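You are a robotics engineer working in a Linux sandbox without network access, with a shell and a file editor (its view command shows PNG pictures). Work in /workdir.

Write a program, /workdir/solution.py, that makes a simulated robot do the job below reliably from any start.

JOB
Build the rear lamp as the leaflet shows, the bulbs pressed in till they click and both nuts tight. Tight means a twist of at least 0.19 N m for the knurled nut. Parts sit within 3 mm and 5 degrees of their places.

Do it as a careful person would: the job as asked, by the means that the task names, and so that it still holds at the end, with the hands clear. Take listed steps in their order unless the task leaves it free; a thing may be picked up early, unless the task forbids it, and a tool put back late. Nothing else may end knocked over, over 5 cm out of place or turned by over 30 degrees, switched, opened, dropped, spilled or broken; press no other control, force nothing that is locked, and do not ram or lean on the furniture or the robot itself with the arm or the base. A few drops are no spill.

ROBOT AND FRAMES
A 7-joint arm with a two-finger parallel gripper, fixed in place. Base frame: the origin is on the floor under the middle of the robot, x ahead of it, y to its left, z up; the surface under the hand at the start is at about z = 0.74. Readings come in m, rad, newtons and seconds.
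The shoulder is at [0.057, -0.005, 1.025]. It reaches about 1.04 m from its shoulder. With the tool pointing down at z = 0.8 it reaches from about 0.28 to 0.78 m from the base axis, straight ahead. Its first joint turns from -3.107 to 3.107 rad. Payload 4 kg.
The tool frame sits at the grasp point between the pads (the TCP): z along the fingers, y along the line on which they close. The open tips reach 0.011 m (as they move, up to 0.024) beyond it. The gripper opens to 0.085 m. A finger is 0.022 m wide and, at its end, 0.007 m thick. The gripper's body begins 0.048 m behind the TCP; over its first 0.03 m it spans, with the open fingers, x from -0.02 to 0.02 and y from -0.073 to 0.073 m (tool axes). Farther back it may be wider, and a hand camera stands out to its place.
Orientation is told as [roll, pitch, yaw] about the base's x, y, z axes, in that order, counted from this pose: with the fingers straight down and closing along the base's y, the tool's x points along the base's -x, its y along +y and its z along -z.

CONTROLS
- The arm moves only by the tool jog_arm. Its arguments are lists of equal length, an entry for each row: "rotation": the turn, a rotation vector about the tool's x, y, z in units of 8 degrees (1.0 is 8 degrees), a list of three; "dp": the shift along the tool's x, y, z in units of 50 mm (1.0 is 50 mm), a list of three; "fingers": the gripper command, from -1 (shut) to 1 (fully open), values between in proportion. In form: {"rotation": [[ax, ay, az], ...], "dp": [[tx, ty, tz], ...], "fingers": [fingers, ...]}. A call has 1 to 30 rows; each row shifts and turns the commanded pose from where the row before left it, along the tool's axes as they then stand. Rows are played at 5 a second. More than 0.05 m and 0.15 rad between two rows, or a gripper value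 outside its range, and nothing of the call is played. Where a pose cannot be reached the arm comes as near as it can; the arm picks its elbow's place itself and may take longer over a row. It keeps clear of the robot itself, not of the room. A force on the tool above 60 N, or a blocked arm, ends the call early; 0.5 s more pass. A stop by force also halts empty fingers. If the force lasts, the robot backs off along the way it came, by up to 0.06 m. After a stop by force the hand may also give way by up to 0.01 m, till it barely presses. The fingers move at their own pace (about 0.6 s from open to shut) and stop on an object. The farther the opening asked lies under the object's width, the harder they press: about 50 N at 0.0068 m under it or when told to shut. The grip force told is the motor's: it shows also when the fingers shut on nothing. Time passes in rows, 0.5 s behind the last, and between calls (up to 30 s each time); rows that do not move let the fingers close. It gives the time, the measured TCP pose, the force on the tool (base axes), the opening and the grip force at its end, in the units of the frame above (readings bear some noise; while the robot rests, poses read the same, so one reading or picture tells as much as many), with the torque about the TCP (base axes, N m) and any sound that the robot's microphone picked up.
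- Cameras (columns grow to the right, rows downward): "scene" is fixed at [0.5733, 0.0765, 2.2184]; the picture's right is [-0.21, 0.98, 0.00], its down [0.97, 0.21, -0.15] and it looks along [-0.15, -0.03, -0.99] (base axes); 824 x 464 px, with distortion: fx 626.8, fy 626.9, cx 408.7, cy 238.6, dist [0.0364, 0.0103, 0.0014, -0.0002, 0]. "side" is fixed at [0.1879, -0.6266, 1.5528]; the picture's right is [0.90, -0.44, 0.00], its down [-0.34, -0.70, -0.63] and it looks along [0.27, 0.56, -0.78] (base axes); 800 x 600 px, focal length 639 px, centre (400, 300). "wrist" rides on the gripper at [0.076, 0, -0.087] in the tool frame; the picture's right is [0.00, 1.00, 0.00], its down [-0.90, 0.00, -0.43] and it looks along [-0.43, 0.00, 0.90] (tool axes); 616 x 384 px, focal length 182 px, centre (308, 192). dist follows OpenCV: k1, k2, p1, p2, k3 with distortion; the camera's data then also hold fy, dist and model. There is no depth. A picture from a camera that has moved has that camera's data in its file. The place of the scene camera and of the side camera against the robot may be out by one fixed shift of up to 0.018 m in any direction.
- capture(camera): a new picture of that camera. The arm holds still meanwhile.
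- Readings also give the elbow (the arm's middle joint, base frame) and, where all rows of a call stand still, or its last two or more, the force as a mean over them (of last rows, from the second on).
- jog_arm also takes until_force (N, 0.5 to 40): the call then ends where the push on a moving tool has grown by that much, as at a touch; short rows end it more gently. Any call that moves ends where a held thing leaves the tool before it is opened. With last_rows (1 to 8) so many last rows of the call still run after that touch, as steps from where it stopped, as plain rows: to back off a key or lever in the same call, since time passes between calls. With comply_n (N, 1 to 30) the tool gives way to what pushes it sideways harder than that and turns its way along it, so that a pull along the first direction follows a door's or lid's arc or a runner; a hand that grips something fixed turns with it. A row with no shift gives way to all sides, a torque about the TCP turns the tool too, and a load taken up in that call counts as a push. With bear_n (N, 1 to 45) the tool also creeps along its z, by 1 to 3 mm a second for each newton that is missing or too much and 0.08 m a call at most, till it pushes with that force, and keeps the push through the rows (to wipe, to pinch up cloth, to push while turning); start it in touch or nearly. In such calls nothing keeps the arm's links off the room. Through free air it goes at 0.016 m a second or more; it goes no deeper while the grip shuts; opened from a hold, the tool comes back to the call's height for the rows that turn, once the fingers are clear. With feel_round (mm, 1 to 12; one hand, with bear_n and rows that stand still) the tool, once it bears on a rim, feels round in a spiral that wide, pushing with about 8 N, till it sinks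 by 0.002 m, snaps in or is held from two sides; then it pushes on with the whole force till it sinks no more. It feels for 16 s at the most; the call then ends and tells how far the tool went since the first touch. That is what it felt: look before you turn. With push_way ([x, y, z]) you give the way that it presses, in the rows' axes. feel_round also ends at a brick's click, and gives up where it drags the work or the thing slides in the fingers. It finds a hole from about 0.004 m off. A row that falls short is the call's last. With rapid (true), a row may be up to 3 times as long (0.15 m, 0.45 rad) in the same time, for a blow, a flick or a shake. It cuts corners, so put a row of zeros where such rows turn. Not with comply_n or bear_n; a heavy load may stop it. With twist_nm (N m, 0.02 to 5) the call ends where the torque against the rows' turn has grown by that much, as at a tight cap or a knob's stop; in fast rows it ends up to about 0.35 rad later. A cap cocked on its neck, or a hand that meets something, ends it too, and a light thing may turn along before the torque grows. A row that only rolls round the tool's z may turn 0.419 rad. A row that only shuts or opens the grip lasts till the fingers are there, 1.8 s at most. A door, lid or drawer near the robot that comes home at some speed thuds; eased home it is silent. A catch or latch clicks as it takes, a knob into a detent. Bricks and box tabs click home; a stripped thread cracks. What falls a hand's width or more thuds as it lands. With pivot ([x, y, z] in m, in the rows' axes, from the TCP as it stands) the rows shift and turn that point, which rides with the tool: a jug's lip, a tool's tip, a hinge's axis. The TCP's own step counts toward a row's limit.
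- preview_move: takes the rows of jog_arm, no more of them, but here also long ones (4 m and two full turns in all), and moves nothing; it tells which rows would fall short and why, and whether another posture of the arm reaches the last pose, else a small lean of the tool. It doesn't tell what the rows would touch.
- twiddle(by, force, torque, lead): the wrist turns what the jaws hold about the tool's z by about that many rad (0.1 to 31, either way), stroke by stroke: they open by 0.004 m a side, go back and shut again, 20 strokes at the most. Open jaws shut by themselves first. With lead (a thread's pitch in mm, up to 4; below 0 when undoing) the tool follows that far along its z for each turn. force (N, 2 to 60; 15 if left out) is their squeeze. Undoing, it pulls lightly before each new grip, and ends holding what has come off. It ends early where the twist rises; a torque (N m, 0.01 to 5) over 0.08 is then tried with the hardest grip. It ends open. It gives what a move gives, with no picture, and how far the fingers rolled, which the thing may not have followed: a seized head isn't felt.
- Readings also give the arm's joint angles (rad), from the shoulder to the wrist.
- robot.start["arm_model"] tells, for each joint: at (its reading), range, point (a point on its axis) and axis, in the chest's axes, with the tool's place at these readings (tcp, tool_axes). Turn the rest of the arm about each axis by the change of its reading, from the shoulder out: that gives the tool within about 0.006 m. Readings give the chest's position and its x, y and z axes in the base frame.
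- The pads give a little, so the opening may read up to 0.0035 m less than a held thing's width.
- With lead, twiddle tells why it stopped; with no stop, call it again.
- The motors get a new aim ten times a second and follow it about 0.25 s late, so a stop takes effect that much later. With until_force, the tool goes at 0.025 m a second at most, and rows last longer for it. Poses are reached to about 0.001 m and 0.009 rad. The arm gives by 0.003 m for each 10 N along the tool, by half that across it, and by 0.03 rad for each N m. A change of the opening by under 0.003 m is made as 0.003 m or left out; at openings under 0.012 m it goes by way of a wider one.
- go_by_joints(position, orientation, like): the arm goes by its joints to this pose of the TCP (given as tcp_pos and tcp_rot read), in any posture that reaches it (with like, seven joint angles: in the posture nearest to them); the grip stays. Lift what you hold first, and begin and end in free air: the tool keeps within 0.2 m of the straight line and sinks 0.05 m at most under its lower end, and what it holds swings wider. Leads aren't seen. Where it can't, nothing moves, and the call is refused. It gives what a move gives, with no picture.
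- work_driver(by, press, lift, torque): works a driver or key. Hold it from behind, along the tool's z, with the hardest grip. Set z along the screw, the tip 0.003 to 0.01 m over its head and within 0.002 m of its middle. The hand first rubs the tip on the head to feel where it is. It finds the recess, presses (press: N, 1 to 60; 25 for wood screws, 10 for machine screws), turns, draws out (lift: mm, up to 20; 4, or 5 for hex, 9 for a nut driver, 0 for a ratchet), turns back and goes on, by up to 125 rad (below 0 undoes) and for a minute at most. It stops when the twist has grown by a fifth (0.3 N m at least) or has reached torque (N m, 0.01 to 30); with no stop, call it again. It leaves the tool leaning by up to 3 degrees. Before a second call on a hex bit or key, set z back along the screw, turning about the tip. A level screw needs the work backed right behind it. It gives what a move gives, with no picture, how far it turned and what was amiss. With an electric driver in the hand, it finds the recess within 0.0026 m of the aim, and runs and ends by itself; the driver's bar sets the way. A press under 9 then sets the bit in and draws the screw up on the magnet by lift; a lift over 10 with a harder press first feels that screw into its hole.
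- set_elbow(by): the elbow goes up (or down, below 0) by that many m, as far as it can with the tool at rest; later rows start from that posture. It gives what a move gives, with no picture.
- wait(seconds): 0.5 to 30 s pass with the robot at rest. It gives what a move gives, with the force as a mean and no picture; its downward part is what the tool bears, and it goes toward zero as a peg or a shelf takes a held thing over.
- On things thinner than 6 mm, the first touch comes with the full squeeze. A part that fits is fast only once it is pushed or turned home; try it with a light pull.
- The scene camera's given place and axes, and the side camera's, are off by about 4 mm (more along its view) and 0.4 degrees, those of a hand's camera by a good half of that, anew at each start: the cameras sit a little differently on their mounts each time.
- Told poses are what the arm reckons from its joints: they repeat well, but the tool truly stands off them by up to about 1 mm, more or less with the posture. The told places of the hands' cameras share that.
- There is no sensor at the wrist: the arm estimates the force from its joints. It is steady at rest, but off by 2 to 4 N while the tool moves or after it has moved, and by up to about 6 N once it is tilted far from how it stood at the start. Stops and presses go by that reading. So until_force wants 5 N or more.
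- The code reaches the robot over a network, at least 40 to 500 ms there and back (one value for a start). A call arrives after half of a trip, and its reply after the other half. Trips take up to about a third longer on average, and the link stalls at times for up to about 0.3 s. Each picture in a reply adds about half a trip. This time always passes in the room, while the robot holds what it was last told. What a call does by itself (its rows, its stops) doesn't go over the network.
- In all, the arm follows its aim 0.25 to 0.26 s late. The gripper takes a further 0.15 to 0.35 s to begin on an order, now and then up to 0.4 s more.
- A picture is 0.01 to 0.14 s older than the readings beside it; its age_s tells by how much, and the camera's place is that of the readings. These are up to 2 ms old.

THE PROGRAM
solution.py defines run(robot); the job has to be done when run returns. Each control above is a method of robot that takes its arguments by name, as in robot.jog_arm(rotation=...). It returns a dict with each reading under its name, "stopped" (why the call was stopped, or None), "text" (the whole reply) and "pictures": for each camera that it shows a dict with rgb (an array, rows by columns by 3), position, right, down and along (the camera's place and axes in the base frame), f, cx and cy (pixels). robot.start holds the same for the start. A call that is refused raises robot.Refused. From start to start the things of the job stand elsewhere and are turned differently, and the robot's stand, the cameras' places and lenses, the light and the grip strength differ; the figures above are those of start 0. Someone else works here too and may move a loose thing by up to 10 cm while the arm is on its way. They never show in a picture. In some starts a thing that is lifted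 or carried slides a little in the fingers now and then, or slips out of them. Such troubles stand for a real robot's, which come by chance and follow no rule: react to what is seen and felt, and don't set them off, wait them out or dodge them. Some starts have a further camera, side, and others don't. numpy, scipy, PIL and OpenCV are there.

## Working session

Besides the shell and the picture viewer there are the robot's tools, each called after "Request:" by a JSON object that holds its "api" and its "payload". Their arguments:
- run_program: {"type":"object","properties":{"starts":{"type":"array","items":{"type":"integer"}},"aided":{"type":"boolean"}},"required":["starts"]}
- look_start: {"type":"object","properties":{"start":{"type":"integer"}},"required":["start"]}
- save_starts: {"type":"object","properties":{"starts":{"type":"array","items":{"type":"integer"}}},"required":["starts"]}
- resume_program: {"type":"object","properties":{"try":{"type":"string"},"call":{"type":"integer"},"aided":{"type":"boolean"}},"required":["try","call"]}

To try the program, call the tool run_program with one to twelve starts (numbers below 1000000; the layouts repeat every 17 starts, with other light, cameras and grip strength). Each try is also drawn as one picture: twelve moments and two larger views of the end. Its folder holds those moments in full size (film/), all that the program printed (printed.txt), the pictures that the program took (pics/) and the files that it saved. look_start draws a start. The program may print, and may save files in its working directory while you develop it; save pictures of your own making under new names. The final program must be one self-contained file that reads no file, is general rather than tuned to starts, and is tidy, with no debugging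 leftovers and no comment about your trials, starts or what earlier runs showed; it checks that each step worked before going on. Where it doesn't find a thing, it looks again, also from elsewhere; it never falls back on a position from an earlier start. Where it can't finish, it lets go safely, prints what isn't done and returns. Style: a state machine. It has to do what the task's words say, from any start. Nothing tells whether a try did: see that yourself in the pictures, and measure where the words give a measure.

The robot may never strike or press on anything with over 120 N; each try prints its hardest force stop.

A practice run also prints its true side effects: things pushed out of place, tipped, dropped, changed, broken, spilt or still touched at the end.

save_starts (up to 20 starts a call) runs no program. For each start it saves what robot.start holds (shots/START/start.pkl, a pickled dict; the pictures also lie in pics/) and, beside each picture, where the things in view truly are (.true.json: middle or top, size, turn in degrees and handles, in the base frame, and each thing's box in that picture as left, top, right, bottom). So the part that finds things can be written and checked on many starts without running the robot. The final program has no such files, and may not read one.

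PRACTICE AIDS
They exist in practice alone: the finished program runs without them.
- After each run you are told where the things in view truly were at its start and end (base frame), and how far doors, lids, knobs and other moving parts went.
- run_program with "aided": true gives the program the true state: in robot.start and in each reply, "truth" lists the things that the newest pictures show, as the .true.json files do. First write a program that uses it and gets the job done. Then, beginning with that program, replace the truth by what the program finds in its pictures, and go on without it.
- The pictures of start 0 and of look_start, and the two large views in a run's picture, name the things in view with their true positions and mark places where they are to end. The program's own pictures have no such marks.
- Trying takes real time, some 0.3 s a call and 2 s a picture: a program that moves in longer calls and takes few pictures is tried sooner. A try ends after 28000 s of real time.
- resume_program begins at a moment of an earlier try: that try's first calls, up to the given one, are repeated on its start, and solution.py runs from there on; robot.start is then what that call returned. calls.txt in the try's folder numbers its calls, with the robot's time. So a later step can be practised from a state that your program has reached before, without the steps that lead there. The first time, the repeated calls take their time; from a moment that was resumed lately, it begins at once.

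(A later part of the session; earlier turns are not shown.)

View /workdir/v/a.png

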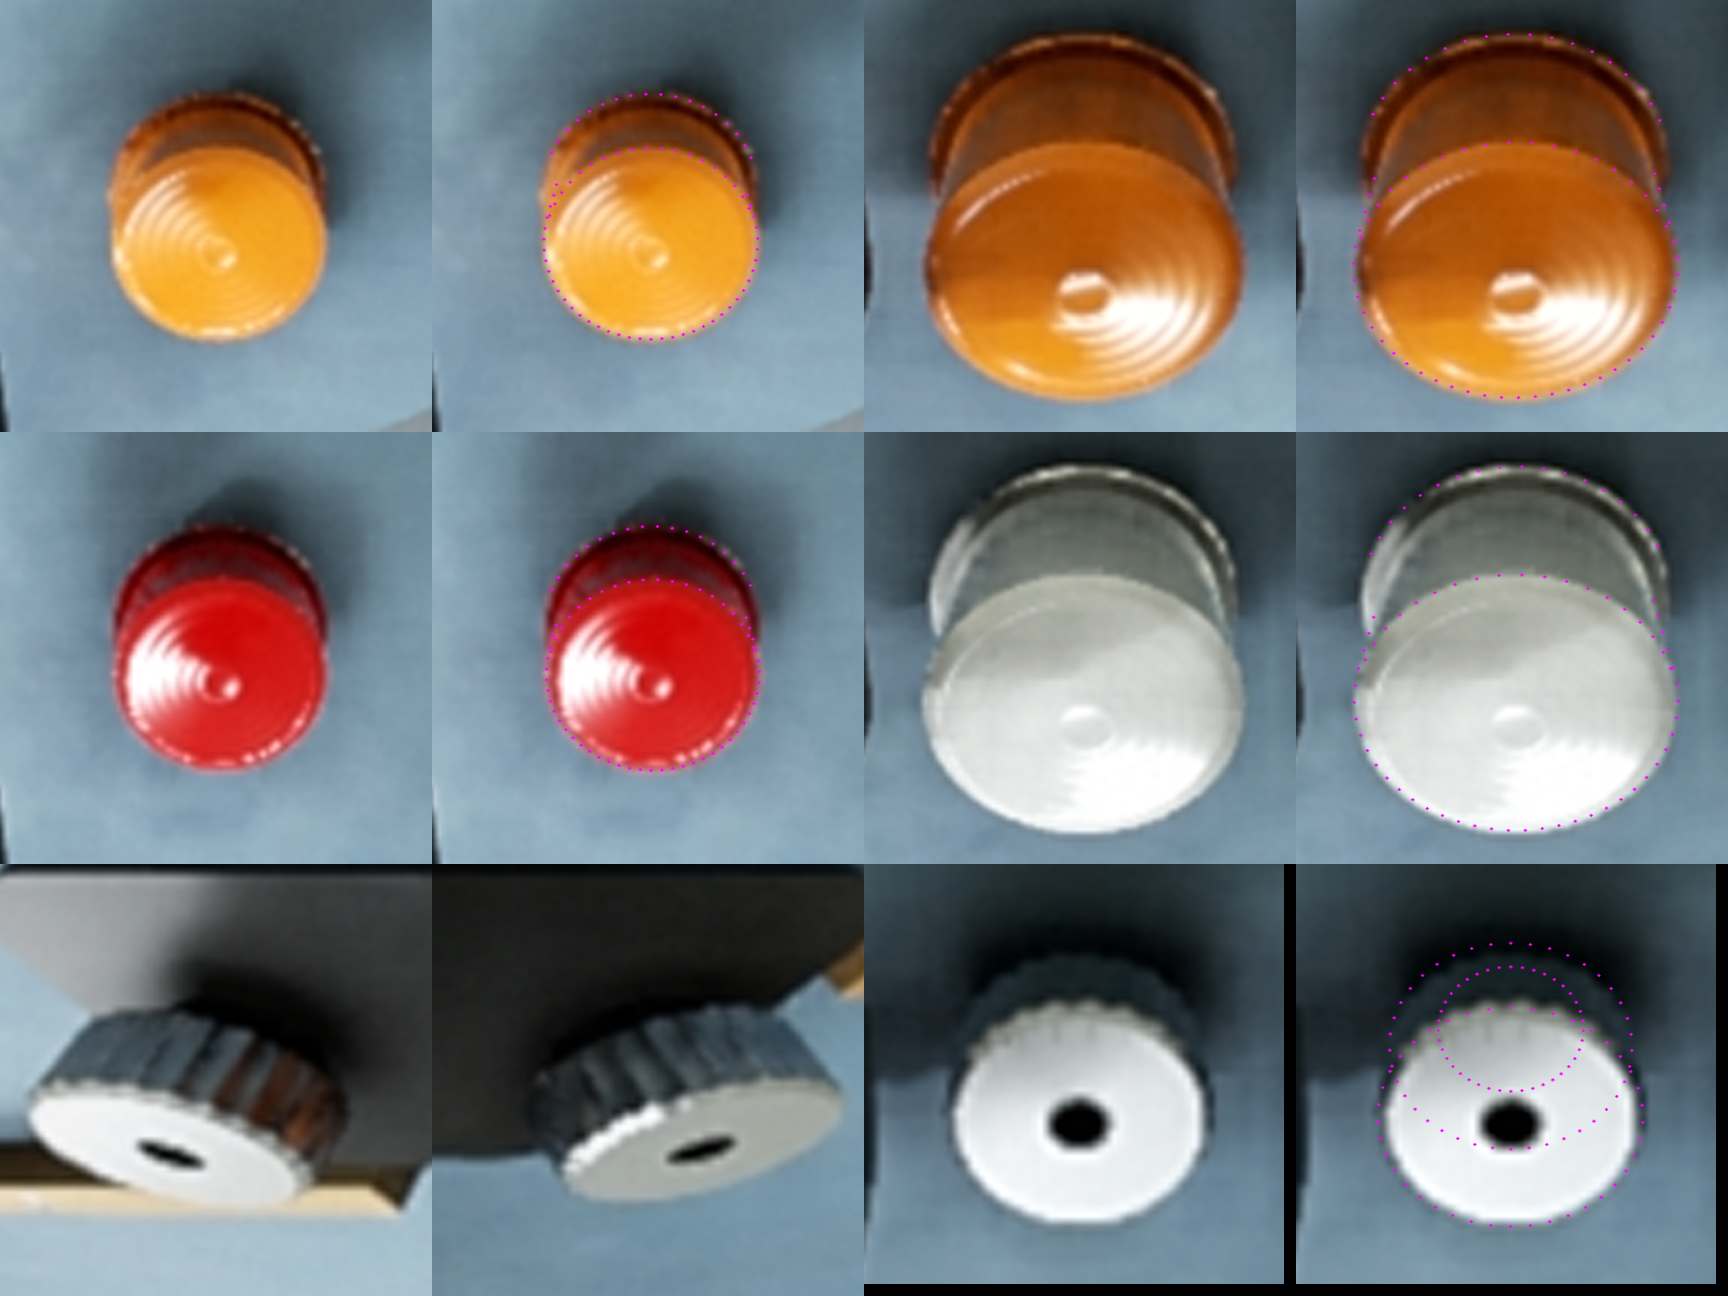

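```bash
cd /workdir; ls; ls src exp runs; cat build.sh; cat src/00_head.py src/10_geometry.py src/20_arm.py
```

```text
__pycache__
build.sh
dev.py
exp
lib.py
mont.py
pics
runs
shots
shots.py
solution.py
src
start0
t1.py
t10.py
t2.py
t3.py
t4.py
t5.py
t6.py
t7.py
t8.py
t9.py
v
exp:
common.py
e1.py
e2.py
e3.py
e4.py
e5.py
e6.py
e7.py
e8.py

runs:
002_start1
003_start0
004_start0
005_start0
006_start0
007_start0
008_start0
009_start0
010_start0
011_start0
012_start0
013_start0

src:
00_head.py
10_geometry.py
20_arm.py
30_view.py
40_parts.py
#!/bin/bash
# build.sh extra... : concatenates src/*.py and the extra files into solution.py
cd /workdir; cat src/*.py "$@" > solution.py; python3 -m py_compile solution.py
"""Builds the rear lamp: gasket, reflector, bulbs, lenses, bezel, nuts."""
import copy
import math

import cv2
import numpy as np
from scipy.spatial.transform import Rotation

# ---------------------------------------------------------------- geometry

UP = np.array([0.0, 0.0, 1.0])
TOOL_DOWN = np.diag([-1.0, 1.0, -1.0])


def vec(*values):
    return np.array(values, float)


def norm(v):
    return float(np.linalg.norm(v))


def unit(v):
    return np.asarray(v, float) / max(norm(v), 1e-12)


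def flat(v):
    return vec(v[0], v[1], 0.0)


def heading(angle):
    return vec(math.cos(angle), math.sin(angle), 0.0)


def bearing(v):
    return math.atan2(v[1], v[0])


def wrap(angle):
    return (angle + math.pi) % (2 * math.pi) - math.pi


def turn(rotvec):
    """Rotation matrix of a rotation vector."""
    return cv2.Rodrigues(np.asarray(rotvec, float).reshape(3, 1))[0]


def turn_of(matrix):
    """Rotation vector of a rotation matrix."""
    return Rotation.from_matrix(matrix).as_rotvec()


def swing(a, b):
    """The smallest rotation vector that takes direction a to direction b."""
    axis = np.cross(a, b)
    return unit(axis) * math.atan2(norm(axis), float(np.dot(a, b)))


class Pose:
    """A rigid frame: origin p, axes in the columns of R."""

    def __init__(self, p=(0.0, 0.0, 0.0), R=None):
        self.p = np.array(p, float)
        self.R = np.eye(3) if R is None else np.array(R, float)

    def __matmul__(self, other):
        return Pose(self.p + self.R @ other.p, self.R @ other.R)

    def __call__(self, points):
        return np.asarray(points, float) @ self.R.T + self.p

    def inv(self):
        return Pose(-self.R.T @ self.p, self.R.T)

    def shifted(self, by):
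        return Pose(self.p + by, self.R)

    def raised(self, by):
        return self.shifted(UP * by)

    def at_height(self, z):
        return self.raised(z - self.p[2])

    def nudged(self, x):
        """Shifted by x[:3] and turned by x[3:], both in its own axes."""
        return self @ Pose(x[:3], turn(x[3:6]))

    @property
    def yaw(self):
        return bearing(self.R[:, 0])

    @property
    def tilt(self):
        return math.acos(min(1.0, abs(self.R[2, 2])))


def upright(p, yaw=0.0):
    return Pose(p, turn(UP * yaw))


def tool_axes(yaw, pitch=0.0, roll=0.0):
    """Tool axes; a positive pitch points the fingers towards the heading yaw, with the camera below."""
    return turn(UP * yaw) @ turn([roll, 0, 0]) @ turn([0, -pitch, 0]) @ TOOL_DOWN


# ---------------------------------------------------------------- the arm

OPEN = 0.085
ROW_SHIFT, ROW_TURN, MAX_ROWS = 0.05, math.radians(8), 30


def tip_reach(width):
    """How far the finger tips stand beyond the TCP at this opening."""
    return math.sqrt(0.0571 ** 2 - (width / 2 - 0.0049) ** 2) - 0.0327


class Trouble(Exception):
    """A step did not work; the state machine decides what to do about it."""


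class Kinematics:
    """The arm's joints, from the model that the robot gives."""

    def __init__(self, start):
        model = start["arm_model"]
        chest = Pose(start["chest position"], np.array(start["chest axes"]).T)
        self.at = np.array(model["at"])
        self.low, self.high = np.array(model["range"]).T
        self.points = chest(model["point"])
        self.axes = np.array([unit(chest.R @ a) for a in model["axis"]])
        self.tool = chest @ Pose(model["tcp"], Rotation.from_matrix(np.array(model["tool_axes"]).T).as_matrix())
        self.shoulder = vec(*self.points[0, :2], self.points[1, 2])
        self.upper = norm(self.points[3] - self.points[1])
        self.fore = norm(self.points[5] - self.points[3])
        self.hand = norm(self.tool.p - self.points[5])

    def forward(self, q):
        """The tool's pose, and each joint's point and axis."""
        R, p = np.eye(3), np.zeros(3)
        points, axes = np.empty((7, 3)), np.empty((7, 3))
        for i in range(7):
            points[i], axes[i] = R @ self.points[i] + p, R @ self.axes[i]
            R = R @ turn(self.axes[i] * (q[i] - self.at[i]))
            p = points[i] - R @ self.points[i]
        return Pose(p, R) @ self.tool, points, axes

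    def slack(self, pose):
        """How much farther the wrist could stretch at this pose, in m."""
        return self.upper + self.fore - norm(pose.p - self.hand * pose.R[:, 2] - self.shoulder)

    def solve(self, pose, q, keep_elbow_up=False):
        """The joint angles next to q that reach the pose, limits aside; None if there are none."""
        q = np.array(q, float)
        for _ in range(40):
            now, points, axes = self.forward(q)
            error = np.r_[pose.p - now.p, 0.3 * turn_of(pose.R @ now.R.T)]
            if norm(error) < 3e-4:
                return q
            J = np.vstack([np.cross(axes, now.p - points).T, 0.3 * axes.T])
            if keep_elbow_up:
                J[:, 2] = 0
            step = J.T @ np.linalg.solve(J @ J.T + 1e-4 * np.eye(6), error)
            q += step * min(1.0, 0.4 / max(np.abs(step).max(), 1e-9))
        return None

    def posture(self, pose):
        """The elbow-up joint angles for a pose; None if it is out of reach."""
        wrist = pose.p - self.hand * pose.R[:, 2] - self.shoulder
        a, b, c = self.upper, self.fore, norm(wrist)
        if not 0.25 < c < a + b - 0.002:
            return None
        lift = math.acos(wrist[2] / c) - math.acos((a * a + c * c - b * b) / (2 * a * c))
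        bend = math.pi - math.acos((a * a + b * b - c * c) / (2 * a * b))
        q = vec(bearing(wrist), lift, 0, bend, 0, 0, 0)
        straight, _, axes = self.forward(q)
        ahead, side = straight.R[:, 2], axes[5]
        q[5] = norm(swing(ahead, pose.R[:, 2]))
        q[4] = swing(side, unit(np.cross(ahead, pose.R[:, 2]))) @ axes[4]
        bent, _, axes = self.forward(q)
        q[6] = turn_of(pose.R @ bent.R.T) @ axes[6]
        return self.solve(pose, q, keep_elbow_up=True)

    def margin(self, q):
        """The least distance of any joint from its ends, in rad."""
        return -1.0 if q is None else float(np.minimum(q - self.low, self.high - q).min())

    def ease(self, pose):
        """Above 0 where the pose is well within reach and away from a straight wrist; 1 is ample."""
        q = self.posture(pose)
        if q is None:
            return -1.0
        return min(1.0, (self.slack(pose) - 0.008) / 0.04, (self.margin(q) - 0.15) / 0.35, (abs(q[5]) - 0.3) / 0.3)

    def follow(self, path, q):
        """The least joint margin along a path of poses."""
        least = math.inf
        for pose in path:
            q = self.solve(pose, q)
            if q is None:
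                return -1.0
            least = min(least, self.margin(q))
        return least


def line(a, b, shift=0.04, angle=0.12, extra_turns=0):
    """Poses from a to b, a row apart; the lean and the turn about the vertical change evenly."""
    leans = [swing(-UP, pose.R[:, 2]) for pose in (a, b)]
    yaws = [bearing((turn(-lean) @ pose.R @ TOOL_DOWN)[:, 0]) for lean, pose in zip(leans, (a, b))]
    spin = wrap(yaws[1] - yaws[0]) + 2 * math.pi * extra_turns
    rows = max(1, math.ceil(norm(b.p - a.p) / shift), math.ceil((abs(spin) + norm(leans[1] - leans[0])) / angle))
    return [Pose(a.p + (b.p - a.p) * t,
                 turn(leans[0] + (leans[1] - leans[0]) * t) @ turn(UP * (yaws[0] + spin * t)) @ TOOL_DOWN)
            for t in np.arange(1, rows + 1) / rows]


class Arm:
    """Moves the tool to poses in the base frame and keeps the last readings."""

    def __init__(self, robot):
        self.robot = robot
        self.kin = Kinematics(robot.start)
        self.opening = robot.start["width"]
        self.heard = ""
        self.read(robot.start)
        self.aim = self.pose

    def read(self, reply):
        self.reply = reply
        self.pose = Pose(reply["tcp_pos"], Rotation.from_euler("xyz", reply["tcp_rot"]).as_matrix() @ TOOL_DOWN)
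        self.joints = np.array(reply["joint angles"])
        self.width = reply["width"]
        self.force = np.array(reply.get("mean force", reply["wrist_force"]))
        self.stopped = reply["stopped"]
        self.heard += " ".join(row for row in reply["text"].splitlines() if "sound" in row or "heard" in row)

    def call(self, name, **arguments):
        """Runs a control that leaves the aim where the tool ends."""
        self.read(getattr(self.robot, name)(**arguments))
        self.aim = self.pose

    def play(self, path, **options):
        """Plays poses as rows; False if the robot stopped early."""
        fingers = float(np.clip(2 * self.opening / OPEN - 1, -1, 1))
        for first in range(0, len(path), MAX_ROWS):
            rows = path[first:first + MAX_ROWS]
            steps = [a.inv() @ b for a, b in zip([self.aim] + rows, rows)]
            self.read(self.robot.jog_arm(rotation=[(turn_of(s.R) / ROW_TURN).tolist() for s in steps],
                                         dp=[(s.p / ROW_SHIFT).tolist() for s in steps],
                                         fingers=[fingers] * len(steps), **options))
            self.aim = rows[-1]
            if self.stopped:
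                self.aim = Pose(self.pose.p, min(rows, key=lambda row: norm(row.p - self.pose.p)).R)
            if norm(turn_of(self.aim.R.T @ self.pose.R)) > 0.03 or norm(self.aim.p - self.pose.p) > 0.02:
                self.aim = self.pose
            if self.stopped:
                return False
        return True

    def reached(self, goal, within=0.004):
        return norm(goal.p - self.pose.p) < within and norm(turn_of(goal.R.T @ self.pose.R)) < 10 * within

    def move(self, goal, shift=0.04, **options):
        """A straight move; False if it was stopped."""
        return self.play(line(self.aim, goal, shift), **options)

    def settle(self, goal, within=0.0005, tries=3):
        """Takes out what is left between the measured pose and a goal close by."""
        for _ in range(tries):
            shift, spin = goal.p - self.pose.p, turn_of(goal.R @ self.pose.R.T)
            if norm(shift) < within and norm(spin) < 12 * within:
                break
            self.move(Pose(self.aim.p + 0.8 * shift, turn(0.7 * spin) @ self.aim.R))
        self.aim = Pose(goal.p, self.aim.R) if self.reached(goal, 0.0015) else self.aim

    def grip(self, opening):
        self.opening = opening
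        self.play([self.aim])

    def rest(self, seconds=0.5):
        self.read(self.robot.wait(seconds=seconds))

    def travel(self, goal, height, shift=0.04):
        """Goes up to a height, across and down to the goal, turning the way that the joints allow."""
        start = self.aim.at_height(max(self.aim.p[2], min(height, self.aim.p[2] + 0.5)))
        over = goal.at_height(max(goal.p[2], height))
        rise = line(self.aim, start, shift) if start.p[2] > self.aim.p[2] + 1e-3 else []
        sink = line(over, goal, shift) if over.p[2] > goal.p[2] + 1e-3 else []
        ways = sorted((line(start, over, shift, extra_turns=k) for k in (0, 1, -1)), key=len)
        floor = min(0.1, self.kin.margin(self.joints) - 0.02)
        way = next((w for w in ways if self.kin.follow(rise + w + sink, self.joints) > floor), None)
        if way is not None and not self.play(rise + way + sink) and "force" in self.stopped:
            raise Trouble("the hand met something on its way")
        if not self.reached(goal, 0.012):
            self.repose(over)
            self.move(goal, shift)
        if not self.reached(goal, 0.0015):
            self.aim = self.pose
            self.move(goal)
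        if not self.reached(goal, 0.006):
            raise Trouble("a pose could not be reached")

    def repose(self, goal):
        """Goes by the joints into the elbow-up posture, high above the bench."""
        high = goal.at_height(max(goal.p[2], 0.98))
        q = self.kin.posture(high)
        if self.kin.margin(q) <= 0:
            high, q = goal, self.kin.posture(goal)
        if self.kin.margin(q) <= 0:
            raise Trouble("a pose is out of reach")
        if self.aim.p[2] < 0.98:
            self.move(self.aim.at_height(0.98))
        angles = Rotation.from_matrix(high.R @ TOOL_DOWN).as_euler("xyz")
        try:
            self.call("go_by_joints", position=high.p.tolist(), orientation=angles.tolist(), like=q.tolist())
        except self.robot.Refused as refusal:
            raise Trouble(f"no way by the joints: {refusal}") from None
        self.aim = high if self.reached(high) else self.pose
```

```bash
cd /workdir; cat src/30_view.py src/40_parts.py
```

```text
# ---------------------------------------------------------------- pictures and edge fitting

CAMERA_AT = vec(0.0757, 0.0, -0.0856)


def box_corners(xs, ys, zs):
    return np.array([(x, y, z) for x in xs for y in ys for z in zs])


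def hand_hulls(width):
    """Convex pieces of the gripper in the tool frame, as the hand camera sees them."""
    tip, y = tip_reach(width), width / 2
    pad = box_corners((-0.011, 0.011), (y, y + 0.0075), (tip, tip - 0.038))
    back = np.vstack([box_corners((-0.008, 0.008), (y + 0.004, y + 0.011), (tip - 0.01,)),
                      box_corners((-0.0135, 0.0135), (y + 0.001, y + 0.021), (tip - 0.036, tip - 0.052))])
    links = np.vstack([box_corners((-0.0195, 0.0195), (y + 0.001, y + 0.016), (tip - 0.04,)),
                       box_corners((-0.0195, 0.0195), (y + 0.016, y + 0.033), (tip - 0.047,)),
                       box_corners((-0.0195, 0.0195), (0.004, 0.075), (-0.085,))])
    body = box_corners((-0.03, 0.03), (-0.03, 0.03), (-0.05, -0.085))
    return [body] + [piece * (1, side, 1) for piece in (pad, back, links) for side in (1, -1)]


class View:
    """A picture with its camera; for the hand camera also the tool's pose and what the gripper hides."""

    def __init__(self, picture, width=None, mount=None):
        self.rgb = np.asarray(picture["rgb"], np.float32)
        self.size = vec(self.rgb.shape[1], self.rgb.shape[0])
        self.focal = vec(picture["f"], picture.get("fy", picture["f"]))
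        self.centre = vec(picture["cx"], picture["cy"]) - 0.5
        self.distortion = picture.get("dist")
        axes = np.array([picture["right"], picture["down"], picture["along"]]).T
        self.told = Pose(picture["position"], Rotation.from_matrix(axes).as_matrix())
        self.camera = self.told
        self.width = width
        self.open = np.ones(self.rgb.shape[:2], np.uint8)
        if mount is not None:
            self.tool = self.told @ mount.told.inv()
            self.camera = self.tool @ mount.true
            for hull in hand_hulls(width):
                self.hide(self.tool(hull))

    def project(self, points, camera=None):
        camera = camera or self.camera
        local = (np.asarray(points, float) - camera.p) @ camera.R
        xy = local[..., :2] / np.maximum(local[..., 2:], 1e-3)
        if self.distortion is not None:
            k1, k2, p1, p2, k3 = self.distortion
            x, y = xy[..., 0], xy[..., 1]
            r2 = np.minimum(x * x + y * y, 4.0)
            gain = 1 + r2 * (k1 + r2 * (k2 + r2 * k3))
            xy = np.stack([x * gain + 2 * p1 * x * y + p2 * (r2 + 2 * x * x),
                           y * gain + p1 * (r2 + 2 * y * y) + 2 * p2 * x * y], -1)
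        return xy * self.focal + self.centre

    def hide(self, points, grow=2):
        """Leaves the outline of a convex body out of all later measurements."""
        hull = cv2.convexHull(np.clip(self.project(points), -4000, 4000).round().astype(np.int32))
        cv2.fillConvexPoly(self.open, hull, 0)
        cv2.polylines(self.open, [hull], True, 0, 2 * grow - 1)

    def unmasked(self):
        twin = copy.copy(self)
        twin.open = np.ones_like(self.open)
        return twin

    def sample(self, image, pixels, how=cv2.INTER_LINEAR):
        pixels = np.clip(pixels, -100, 10000).astype(np.float32)
        grid = pixels.reshape(len(pixels), -1, 2)
        values = cv2.remap(image, grid[..., 0], grid[..., 1], how, borderMode=cv2.BORDER_CONSTANT)
        return values.reshape(pixels.shape[:-1] + image.shape[2:])

    def sees(self, points):
        return self.sample(self.open, self.project(points), cv2.INTER_NEAREST) > 0

    def find_edges(self, points, tangents, reach):
        """Looks across each model edge for a change of colour: its pixel, its normal and its strength."""
        at = self.project(points)
        along = self.project(points + 1e-4 * tangents) - at
        along /= np.maximum(np.linalg.norm(along, axis=1, keepdims=True), 1e-9)
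        normal = np.stack([-along[:, 1], along[:, 0]], 1)
        offsets = np.arange(-reach - 1, reach + 1.01, 0.25)
        across = at[:, None] + offsets[None, :, None] * normal[:, None]
        profile = sum(self.sample(self.rgb, across + side * along[:, None], cv2.INTER_CUBIC) for side in (-0.7, 0, 0.7))
        slope = np.linalg.norm(profile[:, 4:] - profile[:, :-4], axis=2) / 3
        offsets = offsets[2:-2]
        peak = (slope[:, 1:-1] >= slope[:, :-2]) & (slope[:, 1:-1] >= slope[:, 2:])
        merit = np.sqrt(slope[:, 1:-1]) * np.exp(-0.5 * (offsets[1:-1] / (0.9 * reach)) ** 2) * peak
        best, rows = merit.argmax(1) + 1, np.arange(len(at))
        left, top, right = (slope[rows, best + k] for k in (-1, 0, 1))
        offset = offsets[best] + 0.125 * (left - right) / np.minimum(left - 2 * top + right, -1e-6)
        seen = self.sample(self.open, across[:, ::4], cv2.INTER_NEAREST).min(1) > 0
        return at + np.clip(offset, -reach, reach)[:, None] * normal, normal, top * (merit.max(1) > 0), seen


class Mount:
    """The hand camera in the tool frame: as the robot tells it, and as it truly sits."""

    def __init__(self):
        lean = math.asin(0.4305)
        along = vec(-math.sin(lean), 0, math.cos(lean))
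        self.told = Pose(CAMERA_AT, np.array([[0, 1, 0], np.cross(along, [0, 1, 0]), along]).T)
        self.true = self.told


class Edges:
    """Points on a model's edges, in its own frame, with their tangents."""

    def __init__(self, *pieces):
        self.points = np.vstack([piece[0] for piece in pieces])
        self.tangents = np.vstack([piece[1] for piece in pieces])


def ring(centre, radius, count):
    """A level circle: points, tangents and outward normals."""
    angles = (np.arange(count) + 0.5) * 2 * math.pi / count
    out = np.stack([np.cos(angles), np.sin(angles), np.zeros(count)], 1)
    return np.array(centre) + radius * out, np.cross(UP, out), out


def only(piece, keep):
    return tuple(part[keep] for part in piece)


def facing(piece, eye):
    """Which points of a rim have their wall turned towards the eye."""
    return np.einsum("ij,ij->i", eye - piece[0], piece[2]) > 0


def flanks(centre, radius, low, high, eye, count):
    """The two outlines of an upright cylinder."""
    towards = flat(eye - np.array(centre))
    angle = math.acos(min(1.0, radius / max(norm(towards), 1e-6)))
    points = [flat(centre) + radius * heading(bearing(towards) + side * angle) + UP * z
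              for side in (1, -1) for z in np.linspace(low, high, count)]
    return np.array(points), np.repeat([UP, -UP], count, axis=0)


class Fit:
    """The result of matching a model to pictures."""

    def __init__(self, x, share, count, spread):
        self.x, self.share, self.count, self.spread = x, share, count, spread


def fit_edges(items, sigma, reaches=(6, 3, 1.5, 1.5), least=10.0):
    """Finds the parameters x, with the prior spreads sigma, that lay model edges on picture edges.

    Each item is (view, model, place): model(eye) gives the edges seen from a point, and place(x) gives
    the model's pose and the camera's (None for the view's own).
    """
    sigma = np.array(sigma, float)
    x = np.zeros(len(sigma))
    for reach in reaches:
        matches, seen_count = [], 0
        for view, model, place in items:
            pose, camera = place(x)
            back = view.camera @ (camera or view.camera).inv() @ pose
            edges = model(back.inv()(view.camera.p))
            pixels, normals, strength, seen = view.find_edges(back(edges.points), edges.tangents @ back.R.T, reach)
            good = seen & (strength > least)
            seen_count += int(seen.sum())
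            matches.append((view, place, edges.points[good], pixels[good], normals[good]))

        def misses(u):
            parts = []
            for view, place, points, pixels, normals in matches:
                pose, camera = place(u * sigma)
                parts.append(np.einsum("ij,ij->i", view.project(pose(points), camera) - pixels, normals))
            return np.concatenate(parts)

        u, scale = x / sigma, max(0.35, reach / 4)
        for _ in range(4):
            miss = misses(u)
            slopes = np.stack([(misses(u + 1e-3 * e) - miss) * 1e3 for e in np.eye(len(u))], 1)
            for _ in range(3):
                weight = 1 / (1 + (miss / scale) ** 2) / (3 * scale) ** 2
                information = slopes.T @ (slopes * weight[:, None]) + np.eye(len(u))
                step = -np.linalg.solve(information, slopes.T @ (weight * miss) + u)
                u, miss = u + step, miss + slopes @ step
        x = u * sigma
    count = int((np.abs(misses(u)) < 0.7).sum())
    return Fit(x, count / max(seen_count, 1), count, np.sqrt(np.diag(np.linalg.inv(information))) * sigma)


# ---------------------------------------------------------------- the kit
# Each part's frame sits in the middle of its underside, z up; a plate's x runs along it.
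# The housing's frame sits in the middle of its top face, x towards the amber end.

PITCH, STUD_X, STUD_R, STUD_TOP = 0.062, 0.125, 0.003, 0.036
SOCKET_TOP, HOUSING_TOP = 0.014, 0.032
PLATE_HALF = vec(0.14, 0.029)
LENS_R, LENS_TOP, FLANGE_R, FLANGE_TOP = 0.023, 0.032, 0.0265, 0.003
NUT_R, NUT_TOP = 0.013, 0.017
CAP_R, CAP_TOP, GLASS_R, BULB_TOP = 0.0072, 0.018, 0.009, 0.038
BULB_LIES = math.radians(85)


def rounded_rectangle(half, corner, z):
    """The rim of a plate: points, tangents and outward normals."""
    points, normals = [], []
    for side in (1, -1):
        for x in np.linspace(-1, 1, 45) * (half[0] - corner):
            points.append((x, side * half[1], z))
            normals.append((0, side, 0))
        for y in np.linspace(-1, 1, 8) * (half[1] - corner):
            points.append((side * half[0], y, z))
            normals.append((side, 0, 0))
        for angle in (0.3, 0.8, 1.3, -0.3, -0.8, -1.3):
            out = heading(angle) * (side, 1, 1)
            points.append(vec(*((half - corner) * np.sign(out[:2])), z) + corner * out)
            normals.append(out)
    return np.array(points), np.cross(UP, normals), np.array(normals, float)


def lathe(profile, centre=(0, 0, 0)):
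    """Points on a turned body, from its (radius, height) profile."""
    return np.vstack([ring(vec(*centre) + UP * z, radius, 48)[0] for radius, z in profile])


def outline(body, eye, count):
    """The outline of a convex body as seen from the eye."""
    look = turn(swing(UP, unit(body.mean(0) - eye)))
    local = (body - eye) @ look
    image = (1000 * local[:, :2] / local[:, 2:]).astype(np.float32)
    corners = cv2.convexHull(image, returnPoints=False).ravel()
    corners = np.r_[corners, corners[0]]
    ends = np.r_[0, np.cumsum(np.linalg.norm(np.diff(image[corners], axis=0), axis=1))]
    at = (np.arange(count) + 0.5) * ends[-1] / count
    piece = np.searchsorted(ends, at) - 1
    steps = np.diff(body[corners], axis=0)[piece]
    part = (at - ends[piece]) / (ends[piece + 1] - ends[piece])
    return body[corners][piece] + steps * part[:, None], steps / np.linalg.norm(steps, axis=1, keepdims=True)


def clean_rim(rim, eye):
    """The stretches of a top rim that hide their wall, so that they make one edge only."""
    sight = eye - rim[0]
    return only(rim, np.einsum("ij,ij->i", sight, rim[2]) < 0.04 * np.linalg.norm(sight, axis=1))


def hole(centre, radius, count):
    points, tangents, out = ring(centre, radius, count)
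    return points, tangents, -out


def socket_edges(eye):
    rims = [(ring((x, 0, SOCKET_TOP), 0.0107, 24), hole((x, 0, SOCKET_TOP), 0.0075, 24)) for x in (-PITCH, 0, PITCH)]
    return [clean_rim(outer, eye) for outer, _ in rims] + [inner for _, inner in rims]


def stud_edges(eye, low):
    return [flanks((x, 0, 0), STUD_R, low, STUD_TOP - 0.003, eye, 8) for x in (-STUD_X, STUD_X)
            if norm(flat(eye) - (x, 0, 0)) > 0.3 * eye[2]]


def housing_edges(eye):
    rim = rounded_rectangle(vec(0.1428, 0.0318), 0.0144, 0.0)
    return Edges(clean_rim(rim, eye), *socket_edges(eye), *stud_edges(eye, 0.008))


def pad_edges(width):
    """The edges of the pads' inner faces, in the tool frame."""
    tip = tip_reach(width)
    ends = [(x, side * width / 2, tip) for side in (1, -1) for x in np.linspace(-0.008, 0.006, 8)]
    backs = [(-0.0107, side * width / 2, tip - z) for side in (1, -1) for z in np.linspace(0.004, 0.03, 12)]
    return Edges((np.array(ends), np.tile([1.0, 0, 0], (len(ends), 1))), (np.array(backs), np.tile(UP, (len(backs), 1))))


class Plate:
    """A flat part with three windows and a stud hole at each end."""

    width = 2 * PLATE_HALF[1]

    def __init__(self, name, thickness, window, seat, collar=0.0):
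        self.name, self.thickness, self.window, self.seat, self.collar = name, thickness, window, seat, collar
        self.body = box_corners(*[(-h, h) for h in PLATE_HALF], (0, thickness + collar))

    def edges(self, eye):
        top = self.thickness
        pieces = [clean_rim(rounded_rectangle(PLATE_HALF, 0.0123, top), eye)]
        pieces += [ring((x, 0, top), 0.0033, 12) for x in (-STUD_X, STUD_X)]
        pieces += [clean_rim(hole((x, 0, top + self.collar), self.window, 36), eye) for x in (-PITCH, 0, PITCH)]
        return Edges(*pieces)


class Lens:
    width = 2 * LENS_R
    dome = lathe([(LENS_R, FLANGE_TOP), (LENS_R, LENS_TOP - 0.002), (LENS_R - 0.0017, LENS_TOP - 0.0003)])
    body = np.vstack([dome, lathe([(FLANGE_R, 0), (FLANGE_R, FLANGE_TOP)])])

    def __init__(self, colour, x):
        self.name, self.colour, self.x = colour + " lens", colour, x

    def edges(self, eye):
        dome = outline(self.dome, eye, 64)
        top, flange = ring((0, 0, LENS_TOP - 0.001), LENS_R - 0.0004, 48), ring((0, 0, FLANGE_TOP), FLANGE_R, 48)
        return Edges(only(dome, dome[0][:, 2] > 0.012), only(top, facing(top, eye)), only(flange, facing(flange, eye)))


class Nut:
    name, width = "nut", 2 * NUT_R
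    body = lathe([(NUT_R, 0), (NUT_R, NUT_TOP)])

    def edges(self, eye):
        return Edges(ring((0, 0, NUT_TOP - 0.0005), NUT_R - 0.0001, 40), ring((0, 0, NUT_TOP), 0.003, 20))


class Bulb:
    name, width = "bulb", 2 * GLASS_R
    cap = lathe([(CAP_R - 0.0015, 0), (CAP_R, 0.0018), (CAP_R, CAP_TOP)])
    glass = lathe([(CAP_R, CAP_TOP), (GLASS_R, CAP_TOP + 0.004), (GLASS_R, BULB_TOP - 0.004), (0.006, BULB_TOP)])
    body = np.vstack([cap, glass])

    def edges(self, eye):
        cap, glass = outline(self.cap, eye, 56), outline(self.glass, eye, 24)
        neck = ring((0, 0, CAP_TOP), CAP_R, 24)
        return Edges(only(cap, cap[0][:, 2] < CAP_TOP - 0.001), only(neck, facing(neck, eye)),
                     only(glass, glass[0][:, 2] > CAP_TOP + 0.003))


GASKET = Plate("gasket", 0.004, 0.0118, seat=0.0)
REFLECTOR = Plate("reflector", 0.010, 0.0175, seat=0.004, collar=0.006)
BEZEL = Plate("bezel", 0.006, 0.0238, seat=0.017)
LENSES = [Lens("amber", PITCH), Lens("red", 0.0), Lens("white", -PITCH)]
NUT, BULB = Nut(), Bulb()


def fit_pose(views, model, guess, sigma, reaches=(6, 3, 1.5, 1.5)):
    """Refines a pose in one or more views; sigma tells how far it may shift and turn in its own axes."""
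    fit = fit_edges([(view, model, lambda x: (guess.nudged(x), None)) for view in views], sigma, reaches)
    return guess.nudged(fit.x), fit


def calibrate(views, mount, housing):
    """Finds the hand camera's true seat and the housing together, from the housing and the open fingers."""
    def seat(x):
        return Pose(mount.true.p + x[:3], turn(x[3:6]) @ mount.true.R)

    def housing_at(x):
        return housing.nudged(vec(*x[6:9], 0, 0, x[9]))

    items = []
    for view in views:
        bare = view.unmasked()
        items.append((view, housing_edges, lambda x, view=view: (housing_at(x), view.tool @ seat(x))))
        items.append((bare, lambda eye, view=view: pad_edges(view.width),
                      lambda x, view=view: (view.tool, view.tool @ seat(x))))
    fit = fit_edges(items, [0.004] * 3 + [0.007] * 3 + [0.006] * 3 + [0.04], (8, 6, 4, 2, 1.5, 1.5))
    return seat(fit.x), housing_at(fit.x), fit
```

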